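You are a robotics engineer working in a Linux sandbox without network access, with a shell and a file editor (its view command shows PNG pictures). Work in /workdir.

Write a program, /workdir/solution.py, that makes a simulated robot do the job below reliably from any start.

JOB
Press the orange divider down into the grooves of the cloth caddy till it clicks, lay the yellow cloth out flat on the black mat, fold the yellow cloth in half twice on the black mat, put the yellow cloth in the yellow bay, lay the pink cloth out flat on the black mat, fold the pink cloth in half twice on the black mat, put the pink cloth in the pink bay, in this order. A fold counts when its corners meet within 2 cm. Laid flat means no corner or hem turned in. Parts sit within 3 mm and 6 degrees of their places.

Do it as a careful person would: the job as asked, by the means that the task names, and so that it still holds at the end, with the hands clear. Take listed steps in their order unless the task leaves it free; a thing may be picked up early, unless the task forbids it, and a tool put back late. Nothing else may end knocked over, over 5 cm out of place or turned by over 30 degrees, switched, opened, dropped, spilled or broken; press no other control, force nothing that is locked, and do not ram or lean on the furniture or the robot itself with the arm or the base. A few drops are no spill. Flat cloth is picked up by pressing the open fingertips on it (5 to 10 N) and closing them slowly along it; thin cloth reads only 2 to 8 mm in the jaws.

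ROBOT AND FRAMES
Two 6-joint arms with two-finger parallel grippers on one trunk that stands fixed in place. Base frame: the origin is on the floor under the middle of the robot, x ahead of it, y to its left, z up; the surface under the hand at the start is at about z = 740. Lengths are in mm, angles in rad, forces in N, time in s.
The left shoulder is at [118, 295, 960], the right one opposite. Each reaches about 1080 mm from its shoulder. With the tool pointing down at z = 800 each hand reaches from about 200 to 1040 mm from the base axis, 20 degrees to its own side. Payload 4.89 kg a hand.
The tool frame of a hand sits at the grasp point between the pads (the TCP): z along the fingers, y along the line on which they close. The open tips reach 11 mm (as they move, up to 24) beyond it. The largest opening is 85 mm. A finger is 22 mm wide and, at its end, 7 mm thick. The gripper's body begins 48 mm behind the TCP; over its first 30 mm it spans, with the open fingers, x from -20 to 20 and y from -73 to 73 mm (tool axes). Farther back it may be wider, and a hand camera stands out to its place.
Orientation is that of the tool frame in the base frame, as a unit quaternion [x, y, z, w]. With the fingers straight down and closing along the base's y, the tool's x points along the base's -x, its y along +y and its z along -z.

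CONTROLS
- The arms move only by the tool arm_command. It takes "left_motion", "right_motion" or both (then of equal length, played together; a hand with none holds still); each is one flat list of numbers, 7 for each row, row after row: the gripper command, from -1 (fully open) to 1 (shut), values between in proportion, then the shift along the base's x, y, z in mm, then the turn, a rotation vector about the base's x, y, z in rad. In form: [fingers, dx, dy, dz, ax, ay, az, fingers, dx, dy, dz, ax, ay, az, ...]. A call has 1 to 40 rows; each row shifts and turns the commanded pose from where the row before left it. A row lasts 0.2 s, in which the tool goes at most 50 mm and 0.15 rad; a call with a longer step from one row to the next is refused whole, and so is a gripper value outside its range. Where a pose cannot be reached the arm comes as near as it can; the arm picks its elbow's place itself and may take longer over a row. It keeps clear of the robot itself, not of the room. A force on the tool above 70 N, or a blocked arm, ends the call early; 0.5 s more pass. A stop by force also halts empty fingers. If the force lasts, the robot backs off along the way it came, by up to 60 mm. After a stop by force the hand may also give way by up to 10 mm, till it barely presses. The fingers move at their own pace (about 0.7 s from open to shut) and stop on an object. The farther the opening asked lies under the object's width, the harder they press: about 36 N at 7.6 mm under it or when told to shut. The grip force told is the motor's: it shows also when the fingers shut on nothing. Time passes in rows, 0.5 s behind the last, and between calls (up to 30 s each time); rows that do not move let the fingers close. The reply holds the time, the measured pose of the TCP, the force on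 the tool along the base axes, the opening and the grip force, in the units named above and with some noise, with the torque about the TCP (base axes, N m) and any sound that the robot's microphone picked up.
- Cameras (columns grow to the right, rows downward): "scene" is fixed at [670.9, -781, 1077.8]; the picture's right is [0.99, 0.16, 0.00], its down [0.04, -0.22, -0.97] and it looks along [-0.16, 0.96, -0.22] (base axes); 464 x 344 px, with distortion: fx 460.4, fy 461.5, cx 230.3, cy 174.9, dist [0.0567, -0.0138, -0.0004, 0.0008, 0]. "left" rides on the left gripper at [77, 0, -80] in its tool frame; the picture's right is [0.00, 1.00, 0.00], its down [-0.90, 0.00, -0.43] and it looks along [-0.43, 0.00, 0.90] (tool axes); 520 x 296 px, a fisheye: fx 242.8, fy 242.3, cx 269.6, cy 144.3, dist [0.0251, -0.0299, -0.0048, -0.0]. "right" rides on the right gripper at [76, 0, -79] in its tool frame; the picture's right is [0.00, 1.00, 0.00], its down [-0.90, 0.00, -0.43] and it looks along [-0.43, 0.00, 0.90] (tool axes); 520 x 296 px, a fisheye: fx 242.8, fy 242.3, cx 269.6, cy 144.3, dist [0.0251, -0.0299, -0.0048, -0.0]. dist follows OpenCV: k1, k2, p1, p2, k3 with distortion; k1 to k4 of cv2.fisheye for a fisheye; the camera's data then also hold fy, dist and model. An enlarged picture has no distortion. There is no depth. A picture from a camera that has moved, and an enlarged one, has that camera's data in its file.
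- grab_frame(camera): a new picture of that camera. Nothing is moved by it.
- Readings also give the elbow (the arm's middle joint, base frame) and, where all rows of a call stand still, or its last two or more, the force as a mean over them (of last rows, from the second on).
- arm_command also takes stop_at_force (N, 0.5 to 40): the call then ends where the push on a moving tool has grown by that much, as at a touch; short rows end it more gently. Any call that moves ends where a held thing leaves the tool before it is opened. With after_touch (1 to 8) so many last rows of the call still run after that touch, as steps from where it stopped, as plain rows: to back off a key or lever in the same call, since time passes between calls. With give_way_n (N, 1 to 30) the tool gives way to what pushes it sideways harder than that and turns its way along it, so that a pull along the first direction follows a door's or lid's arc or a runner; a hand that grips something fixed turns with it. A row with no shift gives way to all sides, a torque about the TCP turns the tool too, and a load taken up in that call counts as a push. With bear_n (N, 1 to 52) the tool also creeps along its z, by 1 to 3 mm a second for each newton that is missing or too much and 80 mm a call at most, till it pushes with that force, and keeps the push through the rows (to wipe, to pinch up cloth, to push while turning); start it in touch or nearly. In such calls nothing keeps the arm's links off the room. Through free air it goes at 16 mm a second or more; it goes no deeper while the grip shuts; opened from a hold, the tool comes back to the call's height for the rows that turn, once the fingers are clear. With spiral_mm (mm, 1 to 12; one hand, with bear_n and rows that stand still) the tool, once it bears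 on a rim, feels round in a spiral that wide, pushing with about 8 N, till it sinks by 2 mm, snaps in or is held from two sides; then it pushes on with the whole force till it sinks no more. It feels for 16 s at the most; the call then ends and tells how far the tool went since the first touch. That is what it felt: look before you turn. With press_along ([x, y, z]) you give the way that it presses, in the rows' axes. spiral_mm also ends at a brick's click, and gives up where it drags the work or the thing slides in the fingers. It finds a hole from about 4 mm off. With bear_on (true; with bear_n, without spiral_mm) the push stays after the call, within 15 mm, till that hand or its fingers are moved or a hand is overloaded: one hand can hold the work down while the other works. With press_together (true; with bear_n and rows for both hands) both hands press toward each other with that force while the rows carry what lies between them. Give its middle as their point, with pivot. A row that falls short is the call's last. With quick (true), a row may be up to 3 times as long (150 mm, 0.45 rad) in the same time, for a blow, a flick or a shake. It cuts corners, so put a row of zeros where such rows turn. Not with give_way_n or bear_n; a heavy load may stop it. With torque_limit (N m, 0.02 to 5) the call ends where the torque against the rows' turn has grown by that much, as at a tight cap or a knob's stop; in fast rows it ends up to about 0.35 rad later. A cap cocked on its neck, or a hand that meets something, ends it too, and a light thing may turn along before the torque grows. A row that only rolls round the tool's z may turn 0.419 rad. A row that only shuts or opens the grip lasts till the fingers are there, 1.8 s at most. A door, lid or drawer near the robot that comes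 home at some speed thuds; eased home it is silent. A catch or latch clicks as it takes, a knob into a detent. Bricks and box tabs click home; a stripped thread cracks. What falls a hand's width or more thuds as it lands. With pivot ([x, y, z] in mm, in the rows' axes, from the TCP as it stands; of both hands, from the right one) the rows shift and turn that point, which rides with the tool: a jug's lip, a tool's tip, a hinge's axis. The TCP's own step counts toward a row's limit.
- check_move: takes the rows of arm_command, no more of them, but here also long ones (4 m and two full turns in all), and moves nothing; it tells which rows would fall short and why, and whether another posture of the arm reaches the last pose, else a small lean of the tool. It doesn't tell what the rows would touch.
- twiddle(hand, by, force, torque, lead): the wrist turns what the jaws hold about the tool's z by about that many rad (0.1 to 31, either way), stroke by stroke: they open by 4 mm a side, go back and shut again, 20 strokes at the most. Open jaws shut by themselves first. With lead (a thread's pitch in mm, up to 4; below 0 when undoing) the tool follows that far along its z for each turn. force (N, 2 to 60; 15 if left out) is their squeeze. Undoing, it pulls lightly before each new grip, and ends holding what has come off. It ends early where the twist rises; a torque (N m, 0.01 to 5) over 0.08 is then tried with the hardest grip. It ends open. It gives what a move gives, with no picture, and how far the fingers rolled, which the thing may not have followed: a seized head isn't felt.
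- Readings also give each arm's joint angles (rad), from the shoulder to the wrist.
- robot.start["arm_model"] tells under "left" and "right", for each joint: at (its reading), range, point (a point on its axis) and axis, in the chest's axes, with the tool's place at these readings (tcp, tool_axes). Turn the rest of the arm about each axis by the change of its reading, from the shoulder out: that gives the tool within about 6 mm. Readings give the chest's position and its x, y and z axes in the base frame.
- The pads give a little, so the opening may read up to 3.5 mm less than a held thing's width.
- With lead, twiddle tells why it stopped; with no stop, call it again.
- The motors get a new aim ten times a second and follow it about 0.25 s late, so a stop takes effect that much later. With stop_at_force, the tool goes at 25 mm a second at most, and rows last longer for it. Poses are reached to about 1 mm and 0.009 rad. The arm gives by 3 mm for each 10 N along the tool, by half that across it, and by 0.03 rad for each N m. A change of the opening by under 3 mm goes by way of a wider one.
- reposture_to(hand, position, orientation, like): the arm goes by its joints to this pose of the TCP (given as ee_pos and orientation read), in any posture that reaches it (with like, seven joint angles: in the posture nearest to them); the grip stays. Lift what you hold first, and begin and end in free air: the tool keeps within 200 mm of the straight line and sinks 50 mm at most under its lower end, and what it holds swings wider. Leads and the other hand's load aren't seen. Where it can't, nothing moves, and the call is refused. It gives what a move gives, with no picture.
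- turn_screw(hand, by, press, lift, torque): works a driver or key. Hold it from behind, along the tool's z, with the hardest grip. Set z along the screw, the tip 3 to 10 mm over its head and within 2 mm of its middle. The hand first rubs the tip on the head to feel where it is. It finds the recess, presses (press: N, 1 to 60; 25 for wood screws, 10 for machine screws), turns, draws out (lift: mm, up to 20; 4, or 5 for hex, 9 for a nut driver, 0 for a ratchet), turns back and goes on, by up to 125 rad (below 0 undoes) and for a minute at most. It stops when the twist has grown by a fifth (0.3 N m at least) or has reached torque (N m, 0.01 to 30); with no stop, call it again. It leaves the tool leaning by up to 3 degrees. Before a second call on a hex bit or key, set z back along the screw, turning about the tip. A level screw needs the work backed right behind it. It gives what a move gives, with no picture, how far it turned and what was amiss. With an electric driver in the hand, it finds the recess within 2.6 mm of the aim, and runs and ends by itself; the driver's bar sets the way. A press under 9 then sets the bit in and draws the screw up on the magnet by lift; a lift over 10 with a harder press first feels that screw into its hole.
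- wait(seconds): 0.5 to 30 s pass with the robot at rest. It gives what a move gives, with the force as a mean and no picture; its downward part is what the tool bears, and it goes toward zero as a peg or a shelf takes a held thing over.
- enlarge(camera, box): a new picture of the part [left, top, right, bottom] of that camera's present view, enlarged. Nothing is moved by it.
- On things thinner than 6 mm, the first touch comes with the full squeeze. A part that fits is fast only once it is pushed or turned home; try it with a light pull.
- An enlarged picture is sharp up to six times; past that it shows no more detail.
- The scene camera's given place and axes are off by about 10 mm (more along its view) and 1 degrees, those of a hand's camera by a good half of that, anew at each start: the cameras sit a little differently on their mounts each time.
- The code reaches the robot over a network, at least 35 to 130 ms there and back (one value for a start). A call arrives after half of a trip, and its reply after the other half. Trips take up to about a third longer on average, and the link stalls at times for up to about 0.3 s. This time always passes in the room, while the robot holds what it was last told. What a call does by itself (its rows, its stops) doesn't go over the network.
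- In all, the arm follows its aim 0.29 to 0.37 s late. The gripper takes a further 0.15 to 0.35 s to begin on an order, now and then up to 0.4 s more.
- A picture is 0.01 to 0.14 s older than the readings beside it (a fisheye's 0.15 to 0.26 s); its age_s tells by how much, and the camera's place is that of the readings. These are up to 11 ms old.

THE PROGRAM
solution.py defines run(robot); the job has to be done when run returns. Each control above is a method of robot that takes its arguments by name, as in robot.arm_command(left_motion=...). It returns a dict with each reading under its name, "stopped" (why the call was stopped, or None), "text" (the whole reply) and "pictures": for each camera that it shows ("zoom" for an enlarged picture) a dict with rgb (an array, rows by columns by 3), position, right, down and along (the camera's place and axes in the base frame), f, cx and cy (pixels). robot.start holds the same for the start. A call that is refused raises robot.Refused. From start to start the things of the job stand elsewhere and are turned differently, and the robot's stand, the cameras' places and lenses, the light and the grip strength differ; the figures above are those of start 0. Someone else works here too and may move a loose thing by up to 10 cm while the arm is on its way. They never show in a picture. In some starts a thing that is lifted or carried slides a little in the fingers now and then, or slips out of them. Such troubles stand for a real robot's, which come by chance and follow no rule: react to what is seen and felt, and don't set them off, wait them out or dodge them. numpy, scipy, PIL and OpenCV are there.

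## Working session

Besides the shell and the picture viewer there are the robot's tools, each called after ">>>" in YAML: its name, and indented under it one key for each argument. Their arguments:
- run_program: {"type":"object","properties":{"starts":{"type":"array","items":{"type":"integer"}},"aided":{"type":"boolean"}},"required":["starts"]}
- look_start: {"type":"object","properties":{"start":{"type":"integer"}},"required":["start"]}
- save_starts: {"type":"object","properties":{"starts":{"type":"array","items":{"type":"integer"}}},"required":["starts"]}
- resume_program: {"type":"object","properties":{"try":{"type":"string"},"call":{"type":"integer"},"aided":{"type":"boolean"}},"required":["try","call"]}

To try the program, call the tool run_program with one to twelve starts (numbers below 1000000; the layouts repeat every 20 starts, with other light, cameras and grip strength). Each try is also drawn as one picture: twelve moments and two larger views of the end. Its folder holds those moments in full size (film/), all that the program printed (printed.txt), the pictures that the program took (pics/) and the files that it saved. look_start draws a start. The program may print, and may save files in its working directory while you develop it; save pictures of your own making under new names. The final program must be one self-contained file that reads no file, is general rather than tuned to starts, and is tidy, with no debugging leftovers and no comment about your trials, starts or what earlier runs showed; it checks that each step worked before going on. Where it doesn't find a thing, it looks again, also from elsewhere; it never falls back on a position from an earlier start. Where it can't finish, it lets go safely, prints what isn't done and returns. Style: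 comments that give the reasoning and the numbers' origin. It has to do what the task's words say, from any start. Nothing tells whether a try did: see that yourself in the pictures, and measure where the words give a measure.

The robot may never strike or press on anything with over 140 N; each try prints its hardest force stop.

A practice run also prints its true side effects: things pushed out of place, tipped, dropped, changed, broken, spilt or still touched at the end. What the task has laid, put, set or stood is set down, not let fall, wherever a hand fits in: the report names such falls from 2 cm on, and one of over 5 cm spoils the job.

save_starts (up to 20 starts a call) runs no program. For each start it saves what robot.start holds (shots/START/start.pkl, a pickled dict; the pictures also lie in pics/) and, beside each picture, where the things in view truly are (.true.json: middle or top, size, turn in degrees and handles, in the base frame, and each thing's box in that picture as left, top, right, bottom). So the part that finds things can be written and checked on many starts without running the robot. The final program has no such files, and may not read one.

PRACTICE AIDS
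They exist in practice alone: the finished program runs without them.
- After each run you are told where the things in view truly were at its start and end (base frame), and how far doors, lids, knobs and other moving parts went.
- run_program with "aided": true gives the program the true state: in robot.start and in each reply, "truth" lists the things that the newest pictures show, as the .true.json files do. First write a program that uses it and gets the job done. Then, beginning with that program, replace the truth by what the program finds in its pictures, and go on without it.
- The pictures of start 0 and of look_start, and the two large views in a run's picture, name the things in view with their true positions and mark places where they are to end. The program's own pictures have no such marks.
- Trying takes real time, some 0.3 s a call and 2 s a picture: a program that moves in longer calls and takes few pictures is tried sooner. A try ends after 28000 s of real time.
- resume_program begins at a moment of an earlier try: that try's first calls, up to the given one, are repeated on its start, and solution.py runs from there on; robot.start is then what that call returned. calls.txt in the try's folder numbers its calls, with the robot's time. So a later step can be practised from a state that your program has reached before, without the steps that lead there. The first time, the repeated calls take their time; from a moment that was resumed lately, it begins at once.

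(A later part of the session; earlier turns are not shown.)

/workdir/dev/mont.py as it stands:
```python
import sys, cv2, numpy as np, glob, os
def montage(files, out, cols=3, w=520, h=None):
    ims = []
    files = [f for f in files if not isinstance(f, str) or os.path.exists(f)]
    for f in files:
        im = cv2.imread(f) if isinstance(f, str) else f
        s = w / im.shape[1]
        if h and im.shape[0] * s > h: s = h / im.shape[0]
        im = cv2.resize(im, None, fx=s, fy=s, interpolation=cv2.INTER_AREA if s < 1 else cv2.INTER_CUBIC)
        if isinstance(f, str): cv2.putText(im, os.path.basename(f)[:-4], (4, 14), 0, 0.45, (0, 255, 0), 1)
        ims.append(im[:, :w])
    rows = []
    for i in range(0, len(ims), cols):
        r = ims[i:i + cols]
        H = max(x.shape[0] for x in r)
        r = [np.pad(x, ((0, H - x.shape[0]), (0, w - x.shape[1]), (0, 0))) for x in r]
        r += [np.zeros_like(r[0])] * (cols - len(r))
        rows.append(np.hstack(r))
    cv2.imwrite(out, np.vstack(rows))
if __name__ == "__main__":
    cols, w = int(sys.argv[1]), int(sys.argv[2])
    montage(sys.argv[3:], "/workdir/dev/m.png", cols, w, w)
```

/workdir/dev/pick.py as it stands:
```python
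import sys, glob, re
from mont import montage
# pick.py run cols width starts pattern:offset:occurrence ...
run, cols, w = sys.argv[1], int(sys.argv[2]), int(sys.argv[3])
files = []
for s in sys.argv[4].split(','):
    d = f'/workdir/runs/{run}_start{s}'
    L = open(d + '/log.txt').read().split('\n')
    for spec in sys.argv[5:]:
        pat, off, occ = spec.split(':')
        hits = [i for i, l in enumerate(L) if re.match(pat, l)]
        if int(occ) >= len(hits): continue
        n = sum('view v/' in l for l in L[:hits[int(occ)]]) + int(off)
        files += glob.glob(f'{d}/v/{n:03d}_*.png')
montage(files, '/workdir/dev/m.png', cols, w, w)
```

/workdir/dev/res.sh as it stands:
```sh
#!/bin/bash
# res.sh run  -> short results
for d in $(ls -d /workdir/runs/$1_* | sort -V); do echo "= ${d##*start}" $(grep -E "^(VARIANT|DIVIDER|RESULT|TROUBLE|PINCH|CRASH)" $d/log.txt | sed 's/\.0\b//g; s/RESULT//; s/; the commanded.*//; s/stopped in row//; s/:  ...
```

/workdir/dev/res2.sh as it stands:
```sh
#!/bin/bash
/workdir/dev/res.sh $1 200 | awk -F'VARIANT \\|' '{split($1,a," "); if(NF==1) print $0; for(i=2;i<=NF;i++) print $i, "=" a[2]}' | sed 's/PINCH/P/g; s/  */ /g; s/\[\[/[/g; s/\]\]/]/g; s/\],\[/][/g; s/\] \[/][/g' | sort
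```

>>> run_program:
  starts: [140,141,142,143,144,145,146,147,148,149,150,151]
  aided: true

```text
start 140: the program ran to its end; ended at 825 s after 591 calls; force stops 0; side effects: none; picture: runs/025_start140/film.png
truly, at the start (base frame, mm): handled divider middle [620.0, -181.0, 788.0], turned 3.0 degrees; yellow cloth middle [630.0, 671.0, 755.0], its own corners [[554.0, 775.0, 747.0], [554.0, 568.0, 744.0], [705.0, 582.0, 741.0], [712.0, 776.0, 741.0]], 36% lying open; black mat top [730.0, 330.0, 740.0], turned 90.0 degrees; yellow bay top [828.0, 0.0, 744.0], turned 90.0 degrees; pink cloth middle [831.0, 671.0, 754.0], its own corners [[723.0, 769.0, 743.0], [744.0, 578.0, 741.0], [887.0, 573.0, 741.0], [900.0, 764.0, 741.0]], 37% lying open; pink bay top [632.0, 0.0, 744.0], turned 90.0 degrees; cloth caddy middle [730.0, 0.0, 760.0], turned -90.0 degrees; divider stand middle [620.0, -181.0, 751.0], turned 3.0 degrees
truly, at the end (base frame, mm): handled divider middle [732.0, 1.0, 789.0], turned 90.0 degrees; yellow cloth middle [814.0, 17.0, 759.0], its own corners [[805.0, 124.0, 794.0], [898.0, 62.0, 745.0], [780.0, -17.0, 753.0], [835.0, 17.0, 760.0]], 27% lying open; black mat top [730.0, 330.0, 740.0], turned 90.0 degrees; yellow bay top [830.0, 1.0, 744.0], turned 90.0 degrees; pink cloth middle [617.0, 23.0, 763.0], its own corners [[685.0, 134.0, 752.0], [658.0, 108.0, 741.0], [572.0, -64.0, 757.0], [680.0, -56.0, 746.0]], 31% lying open; pink bay top [634.0, 1.0, 744.0], turned 90.0 degrees; cloth caddy middle [732.0, 1.0, 760.0], turned -90.0 degrees; divider stand middle [620.0, -180.0, 751.0], turned 3.0 degrees; silicone spacer middle [380.0, -305.0, 749.0], turned -90.0 degrees; silicone spacer middle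 [392.0, -355.0, 749.0], turned -90.0 degrees; carriage plate middle [540.0, -370.0, 762.0], turned -90.0 degrees; silicone spacer middle [380.0, -405.0, 749.0], turned -90.0 degrees; silicone spacer middle [392.0, -455.0, 749.0], turned -90.0 degrees; belt clamp middle [380.0, -530.0, 749.0], turned -96.0 degrees

start 141: the program ran to its end; ended at 693 s after 467 calls; force stops 3, the hardest at 70 N; side effects: none; picture: runs/025_start141/film.png
truly, at the start (base frame, mm): handled divider middle [673.0, -189.0, 788.0], turned 20.0 degrees; yellow cloth middle [630.0, 671.0, 755.0], its own corners [[554.0, 775.0, 747.0], [553.0, 568.0, 744.0], [705.0, 582.0, 741.0], [712.0, 776.0, 741.0]], 36% lying open; black mat top [730.0, 330.0, 740.0], turned 90.0 degrees; yellow bay top [828.0, 0.0, 744.0], turned 90.0 degrees; pink cloth middle [831.0, 671.0, 754.0], its own corners [[723.0, 769.0, 743.0], [744.0, 579.0, 741.0], [886.0, 574.0, 741.0], [900.0, 764.0, 741.0]], 37% lying open; pink bay top [632.0, 0.0, 744.0], turned 90.0 degrees; cloth caddy middle [730.0, 0.0, 760.0], turned -90.0 degrees; divider stand middle [673.0, -189.0, 751.0], turned 20.0 degrees
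truly, at the end (base frame, mm): handled divider middle [756.0, -6.0, 789.0], turned 91.0 degrees; yellow cloth middle [858.0, -9.0, 754.0], its own corners [[935.0, 59.0, 752.0], [934.0, 55.0, 751.0], [933.0, 45.0, 751.0], [936.0, 47.0, 758.0]], 25% lying open; black mat top [730.0, 330.0, 740.0], turned 90.0 degrees; yellow bay top [854.0, -5.0, 744.0], turned 91.0 degrees; pink cloth middle [633.0, -19.0, 756.0], its own corners [[707.0, 42.0, 753.0], [706.0, 39.0, 754.0], [710.0, 44.0, 754.0], [715.0, 34.0, 760.0]], 21% lying open; pink bay top [658.0, -7.0, 744.0], turned 91.0 degrees; cloth caddy middle [756.0, -6.0, 760.0], turned -89.0 degrees; divider stand middle [673.0, -189.0, 751.0], turned 20.0 degrees; silicone spacer middle [380.0, -305.0, 749.0], turned -90.0 degrees; silicone spacer middle [392.0, -355.0, 749.0], turned -90.0 degrees; carriage plate middle [540.0, -370.0, 762.0], turned -90.0 degrees; silicone spacer middle [380.0, -405.0, 749.0], turned -90.0 degrees; silicone spacer middle [392.0, -455.0, 749.0], turned -90.0 degrees; belt clamp middle [380.0, -530.0, 749.0], turned -96.0 degrees

start 142: the program ran to its end; ended at 802 s after 559 calls; force stops 0; side effects: none; picture: runs/025_start142/film.png
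truly, at the start (base frame, mm): handled divider middle [620.0, -191.0, 788.0], turned 12.0 degrees; yellow cloth middle [630.0, 671.0, 755.0], its own corners [[554.0, 775.0, 747.0], [554.0, 568.0, 744.0], [705.0, 582.0, 741.0], [712.0, 776.0, 741.0]], 36% lying open; black mat top [730.0, 330.0, 740.0], turned 90.0 degrees; yellow bay top [828.0, 0.0, 744.0], turned 90.0 degrees; pink cloth middle [831.0, 671.0, 754.0], its own corners [[723.0, 769.0, 743.0], [744.0, 578.0, 741.0], [887.0, 573.0, 741.0], [900.0, 764.0, 741.0]], 37% lying open; pink bay top [632.0, 0.0, 744.0], turned 90.0 degrees; cloth caddy middle [730.0, 0.0, 760.0], turned -90.0 degrees; divider stand middle [620.0, -191.0, 751.0], turned 12.0 degrees
truly, at the end (base frame, mm): handled divider middle [753.0, -8.0, 789.0], turned 90.0 degrees; yellow cloth middle [858.0, -16.0, 760.0], its own corners [[944.0, 38.0, 745.0], [937.0, 7.0, 748.0], [927.0, -55.0, 745.0], [945.0, -49.0, 745.0]], 20% lying open; black mat top [730.0, 330.0, 740.0], turned 90.0 degrees; yellow bay top [850.0, -9.0, 744.0], turned 90.0 degrees; pink cloth middle [644.0, -6.0, 755.0], its own corners [[722.0, 68.0, 754.0], [715.0, 61.0, 750.0], [718.0, 33.0, 745.0], [720.0, 34.0, 749.0]], 25% lying open; pink bay top [654.0, -9.0, 744.0], turned 90.0 degrees; cloth caddy middle [752.0, -9.0, 760.0], turned -90.0 degrees; divider stand middle [620.0, -190.0, 751.0], turned 12.0 degrees; silicone spacer middle [380.0, -305.0, 749.0], turned -90.0 degrees; silicone spacer middle [392.0, -355.0, 749.0], turned -90.0 degrees; carriage plate middle [540.0, -370.0, 762.0], turned -90.0 degrees; silicone spacer middle [380.0, -405.0, 749.0], turned -90.0 degrees; silicone spacer middle [392.0, -455.0, 749.0], turned -90.0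 degrees; belt clamp middle [380.0, -530.0, 749.0], turned -96.0 degrees

start 143: the program ran to its end; ended at 661 s after 430 calls; force stops 0; side effects: none; picture: runs/025_start143/film.png
truly, at the start (base frame, mm): handled divider middle [780.0, -194.0, 788.0], turned 11.0 degrees; yellow cloth middle [630.0, 671.0, 755.0], its own corners [[554.0, 775.0, 747.0], [554.0, 568.0, 744.0], [705.0, 582.0, 741.0], [712.0, 776.0, 741.0]], 36% lying open; black mat top [730.0, 330.0, 740.0], turned 90.0 degrees; yellow bay top [828.0, 0.0, 744.0], turned 90.0 degrees; pink cloth middle [831.0, 671.0, 754.0], its own corners [[723.0, 769.0, 743.0], [744.0, 578.0, 741.0], [887.0, 573.0, 741.0], [900.0, 764.0, 741.0]], 37% lying open; pink bay top [632.0, 0.0, 744.0], turned 90.0 degrees; cloth caddy middle [730.0, 0.0, 760.0], turned -90.0 degrees
truly, at the end (base frame, mm): handled divider middle [732.0, 0.0, 789.0], turned 90.0 degrees; yellow cloth middle [821.0, 18.0, 761.0], its own corners [[811.0, 120.0, 750.0], [897.0, 80.0, 753.0], [806.0, 12.0, 761.0], [913.0, 60.0, 761.0]], 30% lying open; black mat top [730.0, 330.0, 740.0], turned 90.0 degrees; yellow bay top [830.0, 0.0, 744.0], turned 90.0 degrees; pink cloth middle [611.0, 74.0, 760.0], its own corners [[513.0, 161.0, 741.0], [523.0, 167.0, 742.0], [692.0, 61.0, 764.0], [686.0, 69.0, 762.0]], 26% lying open; pink bay top [634.0, 0.0, 744.0], turned 90.0 degrees; cloth caddy middle [732.0, 0.0, 760.0], turned -90.0 degrees; silicone spacer middle [380.0, -305.0, 749.0], turned -90.0 degrees; divider stand middle [780.0, -194.0, 751.0], turned 11.0 degrees; silicone spacer middle [392.0, -355.0, 749.0], turned -90.0 degrees; carriage plate middle [540.0, -370.0, 762.0],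 turned -90.0 degrees; silicone spacer middle [380.0, -405.0, 749.0], turned -90.0 degrees; silicone spacer middle [392.0, -455.0, 749.0], turned -90.0 degrees; belt clamp middle [380.0, -530.0, 749.0], turned -96.0 degrees

start 144: the program ran to its end; ended at 655 s after 432 calls; force stops 0; side effects: none; picture: runs/025_start144/film.png
truly, at the start (base frame, mm): handled divider middle [726.0, -195.0, 788.0], turned -13.0 degrees; yellow cloth middle [630.0, 671.0, 755.0], its own corners [[554.0, 775.0, 747.0], [554.0, 568.0, 744.0], [705.0, 582.0, 741.0], [712.0, 776.0, 741.0]], 36% lying open; black mat top [730.0, 330.0, 740.0], turned 90.0 degrees; yellow bay top [828.0, 0.0, 744.0], turned 90.0 degrees; pink cloth middle [831.0, 671.0, 754.0], its own corners [[723.0, 769.0, 743.0], [744.0, 578.0, 741.0], [887.0, 573.0, 741.0], [900.0, 764.0, 741.0]], 37% lying open; pink bay top [632.0, 0.0, 744.0], turned 90.0 degrees; cloth caddy middle [730.0, 0.0, 760.0], turned -90.0 degrees
truly, at the end (base frame, mm): handled divider middle [732.0, 1.0, 789.0], turned 90.0 degrees; yellow cloth middle [817.0, 3.0, 767.0], its own corners [[914.0, 62.0, 750.0], [802.0, 133.0, 801.0], [811.0, -91.0, 772.0], [819.0, -40.0, 750.0]], 28% lying open; black mat top [730.0, 330.0, 740.0], turned 90.0 degrees; pink cloth middle [659.0, 296.0, 753.0], its own corners [[747.0, 319.0, 751.0], [746.0, 314.0, 748.0], [754.0, 318.0, 757.0], [751.0, 315.0, 772.0]], 20% lying open; pink bay top [634.0, 1.0, 744.0], turned 90.0 degrees; cloth caddy middle [732.0, 1.0, 760.0], turned -90.0 degrees

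start 145: the program ran to its end; ended at 360 s after 245 calls; force stops 0; side effects: wipe yellow is still touched; picture: runs/025_start145/film.png
truly, at the start (base frame, mm): handled divider middle [632.0, -183.0, 788.0], turned 22.0 degrees; yellow cloth middle [630.0, 671.0, 755.0], its own corners [[554.0, 775.0, 747.0], [553.0, 568.0, 744.0], [705.0, 582.0, 741.0], [712.0, 776.0, 741.0]], 36% lying open; black mat top [730.0, 330.0, 740.0], turned 90.0 degrees; yellow bay top [828.0, 0.0, 744.0], turned 90.0 degrees; pink cloth middle [831.0, 671.0, 754.0], its own corners [[723.0, 769.0, 743.0], [744.0, 579.0, 741.0], [886.0, 574.0, 741.0], [900.0, 764.0, 741.0]], 37% lying open; pink bay top [632.0, 0.0, 744.0], turned 90.0 degrees; cloth caddy middle [730.0, 0.0, 760.0], turned -90.0 degrees; divider stand middle [632.0, -183.0, 751.0], turned 22.0 degrees
truly, at the end (base frame, mm): handled divider middle [731.0, 0.0, 789.0], turned 90.0 degrees; yellow cloth middle [822.0, -17.0, 762.0], its own corners [[850.0, 62.0, 745.0], [892.0, 19.0, 761.0], [888.0, 16.0, 769.0], [906.0, 1.0, 789.0]], 21% lying open; black mat top [730.0, 330.0, 740.0], turned 90.0 degrees; yellow bay top [829.0, 0.0, 744.0], turned 90.0 degrees; pink cloth middle [831.0, 671.0, 754.0], its own corners [[723.0, 769.0, 743.0], [747.0, 572.0, 741.0], [886.0, 574.0, 741.0], [900.0, 764.0, 741.0]], 38% lying open; pink bay top [633.0, 0.0, 744.0], turned 90.0 degrees; cloth caddy middle [731.0, 0.0, 760.0], turned -90.0 degrees; divider stand middle [632.0, -183.0, 751.0], turned 22.0 degrees

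start 146: the program ran to its end; ended at 785 s after 549 calls; force stops 0; side effects: none; picture: runs/025_start146/film.png
truly, at the start (base frame, mm): handled divider middle [607.0, -171.0, 788.0], turned -6.0 degrees; yellow cloth middle [630.0, 671.0, 755.0], its own corners [[554.0, 775.0, 747.0], [554.0, 568.0, 744.0], [705.0, 582.0, 741.0], [712.0, 776.0, 741.0]], 36% lying open; black mat top [730.0, 330.0, 740.0], turned 90.0 degrees; yellow bay top [828.0, 0.0, 744.0], turned 90.0 degrees; pink cloth middle [831.0, 671.0, 754.0], its own corners [[723.0, 769.0, 743.0], [744.0, 578.0, 741.0], [887.0, 573.0, 741.0], [900.0, 764.0, 741.0]], 37% lying open; pink bay top [632.0, 0.0, 744.0], turned 90.0 degrees; cloth caddy middle [730.0, 0.0, 760.0], turned -90.0 degrees; divider stand middle [607.0, -171.0, 751.0], turned -6.0 degrees
truly, at the end (base frame, mm): handled divider middle [732.0, 0.0, 789.0], turned 90.0 degrees; yellow cloth middle [827.0, -19.0, 760.0], its own corners [[811.0, -94.0, 762.0], [853.0, -31.0, 745.0], [813.0, -73.0, 763.0], [898.0, 68.0, 745.0]], 23% lying open; black mat top [730.0, 330.0, 740.0], turned 90.0 degrees; yellow bay top [830.0, 0.0, 744.0], turned 90.0 degrees; pink cloth middle [631.0, -13.0, 761.0], its own corners [[687.0, 9.0, 745.0], [691.0, 33.0, 749.0], [632.0, 81.0, 745.0], [698.0, 67.0, 745.0]], 22% lying open; pink bay top [634.0, -1.0, 744.0], turned 90.0 degrees; cloth caddy middle [732.0, 0.0, 760.0], turned -90.0 degrees; divider stand middle [607.0, -171.0, 751.0], turned -6.0 degrees; silicone spacer middle [380.0, -305.0, 749.0], turned -90.0 degrees; silicone spacer middle [392.0, -355.0, 749.0], turned -90.0 degrees; carriage plate middle [540.0, -370.0, 762.0], turned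 -90.0 degrees; silicone spacer middle [380.0, -405.0, 749.0], turned -90.0 degrees; silicone spacer middle [392.0, -455.0, 749.0], turned -90.0 degrees; belt clamp middle [380.0, -530.0, 749.0], turned -96.0 degrees

start 147: the program ran to its end; ended at 62 s after 48 calls; force stops 0; side effects: none; picture: runs/025_start147/film.png
truly, at the start (base frame, mm): handled divider middle [612.0, -170.0, 788.0], turned 1.0 degrees; yellow cloth middle [630.0, 671.0, 755.0], its own corners [[554.0, 775.0, 747.0], [554.0, 568.0, 744.0], [705.0, 582.0, 741.0], [712.0, 776.0, 741.0]], 36% lying open; black mat top [730.0, 330.0, 740.0], turned 90.0 degrees; yellow bay top [828.0, 0.0, 744.0], turned 90.0 degrees; pink cloth middle [831.0, 671.0, 754.0], its own corners [[723.0, 769.0, 743.0], [744.0, 578.0, 741.0], [887.0, 573.0, 741.0], [900.0, 764.0, 741.0]], 37% lying open; pink bay top [632.0, 0.0, 744.0], turned 90.0 degrees; cloth caddy middle [730.0, 0.0, 760.0], turned -90.0 degrees; divider stand middle [612.0, -170.0, 751.0], turned 1.0 degrees; silicone spacer middle [380.0, -305.0, 749.0], turned -90.0 degrees
truly, at the end (base frame, mm): handled divider middle [612.0, -170.0, 788.0], turned 1.0 degrees; yellow cloth middle [630.0, 671.0, 755.0], its own corners [[554.0, 775.0, 747.0], [554.0, 568.0, 744.0], [705.0, 582.0, 741.0], [712.0, 776.0, 741.0]], 36% lying open; black mat top [730.0, 330.0, 740.0], turned 90.0 degrees; yellow bay top [828.0, 0.0, 744.0], turned 90.0 degrees; pink cloth middle [831.0, 671.0, 754.0], its own corners [[723.0, 769.0, 743.0], [744.0, 578.0, 741.0], [887.0, 573.0, 741.0], [900.0, 764.0, 741.0]], 37% lying open; pink bay top [632.0, 0.0, 744.0], turned 90.0 degrees

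start 148: the program ran to its end; ended at 38 s after 27 calls; force stops 0; side effects: none; picture: runs/025_start148/film.png
truly, at the start (base frame, mm): handled divider middle [648.0, -204.0, 788.0], turned -6.0 degrees; yellow cloth middle [630.0, 671.0, 755.0], its own corners [[554.0, 775.0, 747.0], [553.0, 568.0, 744.0], [705.0, 582.0, 741.0], [712.0, 776.0, 741.0]], 36% lying open; black mat top [730.0, 330.0, 740.0], turned 90.0 degrees; yellow bay top [828.0, 0.0, 744.0], turned 90.0 degrees; pink cloth middle [831.0, 671.0, 754.0], its own corners [[723.0, 769.0, 743.0], [744.0, 579.0, 741.0], [886.0, 574.0, 741.0], [900.0, 764.0, 741.0]], 37% lying open; pink bay top [632.0, 0.0, 744.0], turned 90.0 degrees; cloth caddy middle [730.0, 0.0, 760.0], turned -90.0 degrees
truly, at the end (base frame, mm): handled divider middle [648.0, -204.0, 788.0], turned -6.0 degrees; yellow cloth middle [630.0, 671.0, 755.0], its own corners [[554.0, 775.0, 747.0], [553.0, 568.0, 744.0], [705.0, 582.0, 741.0], [712.0, 776.0, 741.0]], 36% lying open; black mat top [730.0, 330.0, 740.0], turned 90.0 degrees; yellow bay top [828.0, 0.0, 744.0], turned 90.0 degrees; pink cloth middle [831.0, 671.0, 754.0], its own corners [[723.0, 769.0, 743.0], [744.0, 579.0, 741.0], [886.0, 574.0, 741.0], [900.0, 764.0, 741.0]], 37% lying open; pink bay top [632.0, 0.0, 744.0], turned 90.0 degrees; silicone spacer middle [380.0, -305.0, 749.0], turned -90.0 degrees; silicone spacer middle [392.0, -355.0, 749.0], turned -90.0 degrees; carriage plate middle [540.0, -370.0, 762.0], turned -90.0 degrees; silicone spacer middle [380.0, -405.0, 749.0], turned -90.0 degrees; divider stand middle [648.0, -204.0, 751.0], turned -6.0 degrees; silicone spacer middle [392.0, -455.0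, 749.0], turned -90.0 degrees; belt clamp middle [380.0, -530.0, 749.0], turned -96.0 degrees; cloth caddy middle [730.0, 0.0, 760.0], turned -90.0 degrees

start 149: the program ran to its end; ended at 637 s after 427 calls; force stops 0; side effects: none; picture: runs/025_start149/film.png
truly, at the start (base frame, mm): handled divider middle [644.0, -167.0, 788.0], turned -18.0 degrees; yellow cloth middle [630.0, 671.0, 755.0], its own corners [[554.0, 775.0, 747.0], [553.0, 568.0, 744.0], [705.0, 582.0, 741.0], [712.0, 776.0, 741.0]], 36% lying open; black mat top [730.0, 330.0, 740.0], turned 90.0 degrees; yellow bay top [828.0, 0.0, 744.0], turned 90.0 degrees; pink cloth middle [831.0, 671.0, 754.0], its own corners [[723.0, 769.0, 743.0], [744.0, 579.0, 741.0], [886.0, 574.0, 741.0], [900.0, 764.0, 741.0]], 37% lying open; pink bay top [632.0, 0.0, 744.0], turned 90.0 degrees; cloth caddy middle [730.0, 0.0, 760.0], turned -90.0 degrees; divider stand middle [644.0, -167.0, 751.0], turned -18.0 degrees
truly, at the end (base frame, mm): handled divider middle [749.0, 0.0, 789.0], turned 90.0 degrees; yellow cloth middle [844.0, -17.0, 764.0], its own corners [[837.0, -84.0, 745.0], [812.0, -66.0, 747.0], [928.0, 38.0, 747.0], [934.0, 52.0, 749.0]], 22% lying open; black mat top [730.0, 330.0, 740.0], turned 90.0 degrees; yellow bay top [847.0, -2.0, 744.0], turned 89.0 degrees; pink cloth middle [639.0, -13.0, 767.0], its own corners [[648.0, -78.0, 745.0], [685.0, -16.0, 745.0], [711.0, 57.0, 749.0], [703.0, 64.0, 755.0]], 18% lying open; cloth caddy middle [749.0, 0.0, 760.0], turned -91.0 degrees; divider stand middle [644.0, -168.0, 751.0], turned -18.0 degrees; silicone spacer middle [380.0, -305.0, 749.0], turned -90.0 degrees; silicone spacer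 middle [392.0, -355.0, 749.0], turned -90.0 degrees; carriage plate middle [540.0, -370.0, 762.0], turned -90.0 degrees; silicone spacer middle [380.0, -405.0, 749.0], turned -90.0 degrees; silicone spacer middle [392.0, -455.0, 749.0], turned -90.0 degrees; belt clamp middle [380.0, -530.0, 749.0], turned -96.0 degrees

start 150: the program ran to its end; ended at 698 s after 470 calls; force stops 0; side effects: none; picture: runs/025_start150/film.png
truly, at the start (base frame, mm): handled divider middle [707.0, -206.0, 788.0], turned -4.0 degrees; yellow cloth middle [630.0, 671.0, 755.0], its own corners [[554.0, 775.0, 747.0], [554.0, 568.0, 744.0], [705.0, 582.0, 741.0], [712.0, 776.0, 741.0]], 36% lying open; black mat top [730.0, 330.0, 740.0], turned 90.0 degrees; yellow bay top [828.0, 0.0, 744.0], turned 90.0 degrees; pink cloth middle [831.0, 671.0, 754.0], its own corners [[723.0, 769.0, 743.0], [744.0, 578.0, 741.0], [887.0, 573.0, 741.0], [900.0, 764.0, 741.0]], 37% lying open; pink bay top [632.0, 0.0, 744.0], turned 90.0 degrees; cloth caddy middle [730.0, 0.0, 760.0], turned -90.0 degrees
truly, at the end (base frame, mm): handled divider middle [755.0, -2.0, 789.0], turned 90.0 degrees; yellow cloth middle [853.0, 1.0, 757.0], its own corners [[923.0, 46.0, 762.0], [921.0, 44.0, 757.0], [926.0, 48.0, 763.0], [937.0, 55.0, 754.0]], 25% lying open; black mat top [730.0, 330.0, 740.0], turned 90.0 degrees; yellow bay top [853.0, -2.0, 744.0], turned 90.0 degrees; pink cloth middle [641.0, -11.0, 756.0], its own corners [[722.0, 34.0, 751.0], [724.0, 15.0, 748.0], [712.0, 15.0, 764.0], [715.0, 35.0, 768.0]], 23% lying open; pink bay top [657.0, -3.0, 744.0], turned 90.0 degrees; cloth caddy middle [755.0, -2.0, 760.0], turned -90.0 degrees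; divider stand middle [707.0, -206.0, 751.0], turned -4.0 degrees; silicone spacer middle [380.0, -305.0, 749.0], turned -90.0 degrees; silicone spacer middle [392.0, -355.0, 749.0], turned -90.0 degrees; carriage plate middle [540.0, -370.0, 762.0], turned -90.0 degrees; silicone spacer middle [380.0, -405.0, 749.0], turned -90.0 degrees; silicone spacer middle [392.0, -455.0, 749.0], turned -90.0 degrees; belt clamp middle [380.0, -530.0, 749.0], turned -96.0 degrees

start 151: the program ran to its end; ended at 758 s after 522 calls; force stops 0; side effects: none; picture: runs/025_start151/film.png
truly, at the start (base frame, mm): handled divider middle [750.0, -177.0, 788.0], turned -26.0 degrees; yellow cloth middle [630.0, 671.0, 755.0], its own corners [[554.0, 775.0, 747.0], [554.0, 568.0, 744.0], [705.0, 582.0, 741.0], [712.0, 776.0, 741.0]], 36% lying open; black mat top [730.0, 330.0, 740.0], turned 90.0 degrees; yellow bay top [828.0, 0.0, 744.0], turned 90.0 degrees; pink cloth middle [831.0, 671.0, 754.0], its own corners [[723.0, 769.0, 743.0], [744.0, 578.0, 741.0], [887.0, 573.0, 741.0], [900.0, 764.0, 741.0]], 37% lying open; pink bay top [632.0, 0.0, 744.0], turned 90.0 degrees; cloth caddy middle [730.0, 0.0, 760.0], turned -90.0 degrees; divider stand middle [750.0, -177.0, 751.0], turned -26.0 degrees
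truly, at the end (base frame, mm): handled divider middle [755.0, -3.0, 789.0], turned 89.0 degrees; yellow cloth middle [811.0, 6.0, 774.0], its own corners [[717.0, 65.0, 745.0], [834.0, 89.0, 745.0], [905.0, 39.0, 745.0], [894.0, 48.0, 749.0]], 29% lying open; black mat top [730.0, 330.0, 740.0], turned 90.0 degrees; yellow bay top [853.0, -5.0, 744.0], turned 89.0 degrees; pink cloth middle [644.0, -4.0, 756.0], its own corners [[719.0, 67.0, 749.0], [686.0, 66.0, 745.0], [713.0, 43.0, 745.0], [713.0, 47.0, 746.0]], 23% lying open; pink bay top [657.0, -1.0, 744.0], turned 89.0 degrees; cloth caddy middle [755.0, -3.0, 760.0], turned -91.0 degrees; divider stand middle [750.0, -177.0, 751.0], turned -26.0 degrees; silicone spacer middle [380.0, -305.0, 749.0], turned -90.0 degrees; silicone spacer middle [392.0, -355.0, 749.0], turned -90.0 degrees; carriage plate middle [540.0, -370.0, 762.0], turned -90.0 degrees; silicone spacer middle [380.0, -405.0, 749.0], turned -90.0 degrees; silicone spacer middle [392.0, -455.0, 749.0], turned -90.0 degrees; belt clamp middle [380.0, -530.0, 749.0], turned -96.0 degrees
```

```bash
cd /workdir/dev; ./res2.sh 025; grep -hE "^(DIVIDER|RIM)" ../runs/025*/log.txt | cut -c1-18 | sort | uniq -c
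```

```text
 dd V0 p F0 flat 4 P 3.5 2.7 f1 [-2,5][-2,0] P 6.2 5 z [-22,40,-2][-16,36,-8][19,-13,8] f2 [-10,27][-3,18][-1,-6] S34 31 P 3.2 2.7 z [3,21,18][4,20,13][-3,-3,1] re [-3,36][4,24][-2,-4] S40 37 P 4 2.6 z [-2,35,30][-6,30,21][-4,-2,3] bay [4,35][-3,28][2,1] S36 41 =142
 dd V0 y F0 flat 4 P 2.8 4.3 f1 [-6,6][-5,1] P 5.3 5 MISS f1 [-4,4][-5,-8] P 4.7 7.5 z [-35,20,5][-7,17,-1][10,-8,6] f2 [-9,21][-1,7][-2,-4] S26 29 P 3.7 0 z [102,28,-166][2,3,0][-4,-5,0] re [-17,78][-6,9][0,-2] S82 43 P 3.5 5.6 z [10,108,33][-1,32,-12][7,3,14] bay [16,91][10,61][19,9] S92 52 =142
 dd V1 y F1 flat 3 P 2.6 2.9 f1 [-3,6][-2,0] P 3.6 3.9 z [-37,14,6][-13,10,-3][5,-7,8] f2 [-13,16][-2,5][-7,-4] S21 23 P 3.4 0 z [2,4,-2][0,1,0][-3,-4,0] re [-2,9][-1,7][-2,6] S20 39 P 2.3 5.3 z [6,8,-23][3,4,-8][-2,-25,-8] TROUBLE the left hand fell short of its goal CRASH Trouble('the left hand fell short of its goal') =145
 dd V3 p F1 flat 4 P 2.4 4.4 f1 [-12,5][-4,4] P 5.6 4.9 MISS f1 [-9,10][-5,4] P 4 5.2 z [-22,24,7][-11,10,3][5,9,14] f2 [-16,24][-2,2][-9,9] S28 28 P 2.7 1.6 z [-1,7,16][0,2,-5][-5,3,18] re [-3,11][-33,20][2,3] S39 31 P 4.1 3.2 z [18,26,25][5,8,-1][2,3,2] bay [6,24][-27,23][0,4] S35 41 =151
 dd V3 y F1 flat 3 P 2.8 3.2 f1 [-2,9][-1,1] P 3.5 3.2 z [-28,14,5][-5,8,-1][1,2,8] f2 [-8,5][-1,-8][-3,1] S14 25 P 3.6 3.1 z [0,0,-7][-3,-3,-10][-4,-2,12] re [-15,-2][-19,-7][2,9] S29 30 P 2.6 4.1 z [72,9,-160][74,-3,-167][3,2,5] bay [-201,13][-80,52][-7,9] S201 101 =151
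 dx V0 p F1 flat 4 P 2.3 2.2 f1 [-9,4][-2,2] P 3.9 2.1 z [-32,8,5][-26,9,5][8,-5,13] f2 [-9,10][-6,4][-7,0] S13 17 P 4.6 0 z [-6,-3,7][-7,-4,7][-10,-8,22] re [-8,8][-5,0][-4,4] S16 36 P 4 2.7 TROUBLE 9 (right hand): the force on the tool passed its limit at 70 N (the readings are from after the stop) (hand on the other arm) z [-1,1,-2][-4,-2,5][-3,-3,0] TROUBLE 4 (right hand): the force on the tool passed its limit at 70 N (the readings are from after the stop) (hand on the other arm) TROUBLE 14 (right hand): the force on the tool passed its limit at 70 N (the readings are from after the stop) (hand on the other arm) bay [-3,-2][-4,-5][5,-10] S13 37 =141
 dx V0 y F1 flat 3 P 2.7 2.4 f1 [-3,8][-3,1] P 4.5 4.3 z [-22,36,-1][-3,32,-3][23,-16,9] f2 [-8,24][-3,13][-4,-3] S27 29 P 3.7 2.1 z [6,8,7][5,5,4][-2,-3,1] re [2,18][2,4][4,-3] S21 26 P 4.4 3 z [14,18,9][9,10,5][3,2,1] bay [5,14][3,10][6,1] S15 35 =141
 dx V1 p F0 flat 4 P 2.9 2.9 f1 [-2,7][-1,1] P 3.8 2.1 z [-30,2,6][-25,0,2][1,-19,7] f2 [-11,10][-4,0][-9,-1] S15 23 P 3.7 0 z [-5,-2,2][-1,0,-4][-7,-6,14] re [-7,1][-8,-4][-3,-3] S24 42 CRASH Trouble('the left hand fell short of its goal') =144
 dx V1 y F0 flat 3 P 2.2 2.4 f1 [-9,4][-4,2] P 4.3 2.4 z [-32,-3,2][-11,2,-1][4,-13,9] f2 [-10,7][-1,-2][-7,-3] S12 18 P 3.2 0 z [65,51,-180][4,4,-12][-1,-3,9] re [-36,58][-11,-4][0,2] S71 42 P 2.2 1.9 z [-96,115,150][-31,86,-16][-81,-3,70] bay [103,153][-9,224][8,51] S226 74 =144
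 dx V3 p F0 flat 4 P 3.4 3.9 f1 [-1,8][-1,2] P 3.3 3.9 z [-33,13,-2][-11,13,-1][6,2,8] f2 [-11,18][-2,6][-4,4] S21 18 P 3.9 0.2 z [0,1,9][0,1,2][-5,-1,14] re [5,6][0,4][1,4] S13 34 P 4.3 1.2 z [12,18,6][15,3,-10][3,3,12] bay [10,19][12,0][3,20] S29 47 =150
 dx V3 y F0 flat 3 P 2.4 2.3 f1 [-7,6][-5,2] P 3.4 3.9 z [-40,2,1][-18,4,-1][5,0,8] f2 [-7,16][-1,5][0,1] S17 18 P 4.1 2.4 z [0,2,3][1,1,0][1,-1,3] re [1,6][0,0][5,0] S7 42 P 5.8 2.3 z [-3,-3,-2][-3,-4,-8][9,6,-2] bay [-3,-1][-5,-4][10,8] S19 44 =150
 xx V0 p F0 flat 4 P 3.1 2.9 f1 [-3,6][-2,1] P 3.8 4.5 z [-32,37,-1][-26,33,-5][19,-14,11] f2 [-12,31][-4,23][-4,-7] S39 27 P 2.1 1.9 z [113,34,-164][109,14,-153][9,-11,21] re [-31,34][-34,14][-6,-12] S52 26 P 0 2.8 z [51,237,-33][47,215,-21][-47,71,57] bay [113,198][86,172][108,8] S228 51 =140
 xx V0 y F0 flat 6 P 3.7 4.7 f1 [-11,6][-4,3] P 2.6 2.9 MISS f1 [-6,11][-22,14] P 3.7 2.5 z [-35,8,6][-13,1,2][1,10,21] f2 [-10,9][-3,-9][-22,12] S28 28 P 0 1.7 z [64,159,-30][70,143,-26][-1,30,49] re [90,143][96,128][35,51] S169 42 P 1.7 2.7 z [35,174,-56][-21,110,107][-2,40,53] bay [25,141][118,79][55,34] S148 56 =140
 xx V1 p F1 flat 4 P 3 3.5 f1 [-9,6][-4,2] P 5.4 2.6 z [-13,2,4][-11,0,3][2,-18,10] f2 [-10,6][-3,-5][-10,-5] S13 28 P 2.2 1.9 z [109,3,-167][113,-7,-165][1,-7,8] re [-24,7][-21,-4][-5,-1] S25 20 P 2.4 0 TROUBLE 4 (right hand) lost z [99,11,-170][102,0,-169][1,-2,7] bay [-179,100][-169,106][-6,8] S206 51 =143
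 xx V1 y F1 flat 3 P 3.2 2.4 f1 [-2,8][0,2] P 4 2.1 z [-39,-6,4][-17,0,0][-3,-18,8] f2 [-11,7][-2,1][-6,-5] S13 24 P 1.7 2.1 z [81,76,-38][88,69,-35][-31,64,139] re [100,66][107,59][110,49] S122 39 P 2.7 9.4 z [95,105,-73][16,54,95][17,36,111] bay [5,107][91,68][106,48] S117 57 =143
 xx V2 p F0 flat 4 P 2.9 2.7 f1 [-2,8][0,1] P 3.7 4.1 z [-35,17,3][-21,11,0][4,-1,3] f2 [-7,11][-3,0][-2,4] S13 22 P 1.5 0.2 z [-4,13,-3][-1,1,-2][-122,-1,174] re [-4,13][-1,1][-2,3] S13 43 P 1.9 1.8 z [-29,-21,-20][-18,-21,28][-59,100,83] bay [55,-72][59,-48][66,-14] S90 57 =146
 xx V2 y F0 flat 5 P 2.7 2.9 f1 [-11,4][-5,3] P 2.7 2.3 MISS f1 [-8,7][-5,0] P 3.1 2 z [-32,15,6][-6,9,1][5,0,11] f2 [-13,12][-4,-7][-9,1] S21 32 P 1.6 2.1 z [81,163,-16][90,146,-14][-25,154,157] re [96,156][105,137][111,140] S183 34 P 2.7 2.7 z [97,-14,-91][93,-9,-8][59,128,59] bay [-2,-21][40,42][85,141] S184 49 =146
 xx V3 p F1 flat 4 P 2.8 2.8 f1 [-10,5][-4,2] P 4.4 4.1 z [-4,16,0][-3,6,3][6,-5,8] f2 [-3,7][-3,-4][-6,1] S11 17 P 2 0 TROUBLE 3 (right hand) lost z [127,6,-169][126,-3,-167][0,2,7] re [-5,11][-6,2][-2,7] S16 38 P 2.5 2.3 z [27,-153,-126][23,-133,-61][-1,3,7] bay [-63,-135][-26,-73][-8,7] S152 87 =149
 xx V3 y F1 flat 3 P 2.8 2.4 f1 [-2,7][-1,1] P 3.8 3.5 z [-27,9,1][-6,4,-4][3,-1,5] f2 [-7,1][-1,-8][-5,2] S11 24 P 2.4 0.2 z [129,7,-174][131,-1,-172][-1,2,7] re [-4,14][-2,6][2,9] S15 48 P 2.5 1.7 z [36,-166,-144][-12,-123,-81][-1,7,10] bay [-88,-123][-113,-106][5,14] S168 69 =149
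= 147 CRASH Trouble('the cloth caddy is nowhere to be seen')
= 148 CRASH Trouble('too little of the outline is in sight')
     10 DIVIDER ['snap'] [
```

```bash
cd /workdir/dev; python3 pick.py 025 6 310 141,150 "RESULT f2:0:0" "gap:1:0" "gap:2:0" "RESULT re:0:0" "gap:1:1" "RESULT bay:0:0" "RESULT f2:0:1" "gap:1:2" "gap:2:2" "RESULT re:0:1" "gap:1:3" "RESULT bay:0:1"; grep -h "^gap" ../runs/025_start1{41,50,44}/log.txt | tr '\n' ' '
```

```text
gap [-17.8, 134.0] gap [-4.3, 124.5] gap [-37.5, 118.9] gap [14.0, 50.1] gap [-28.9, 122.8] gap [-6.5, 108.5] gap [-33.2, 126.0] gap [21.4, 82.4] gap [-35.4, 117.4] gap [-22.1, 111.9] gap [-36.7, 119.0] gap [20.0, 37.6] 
```

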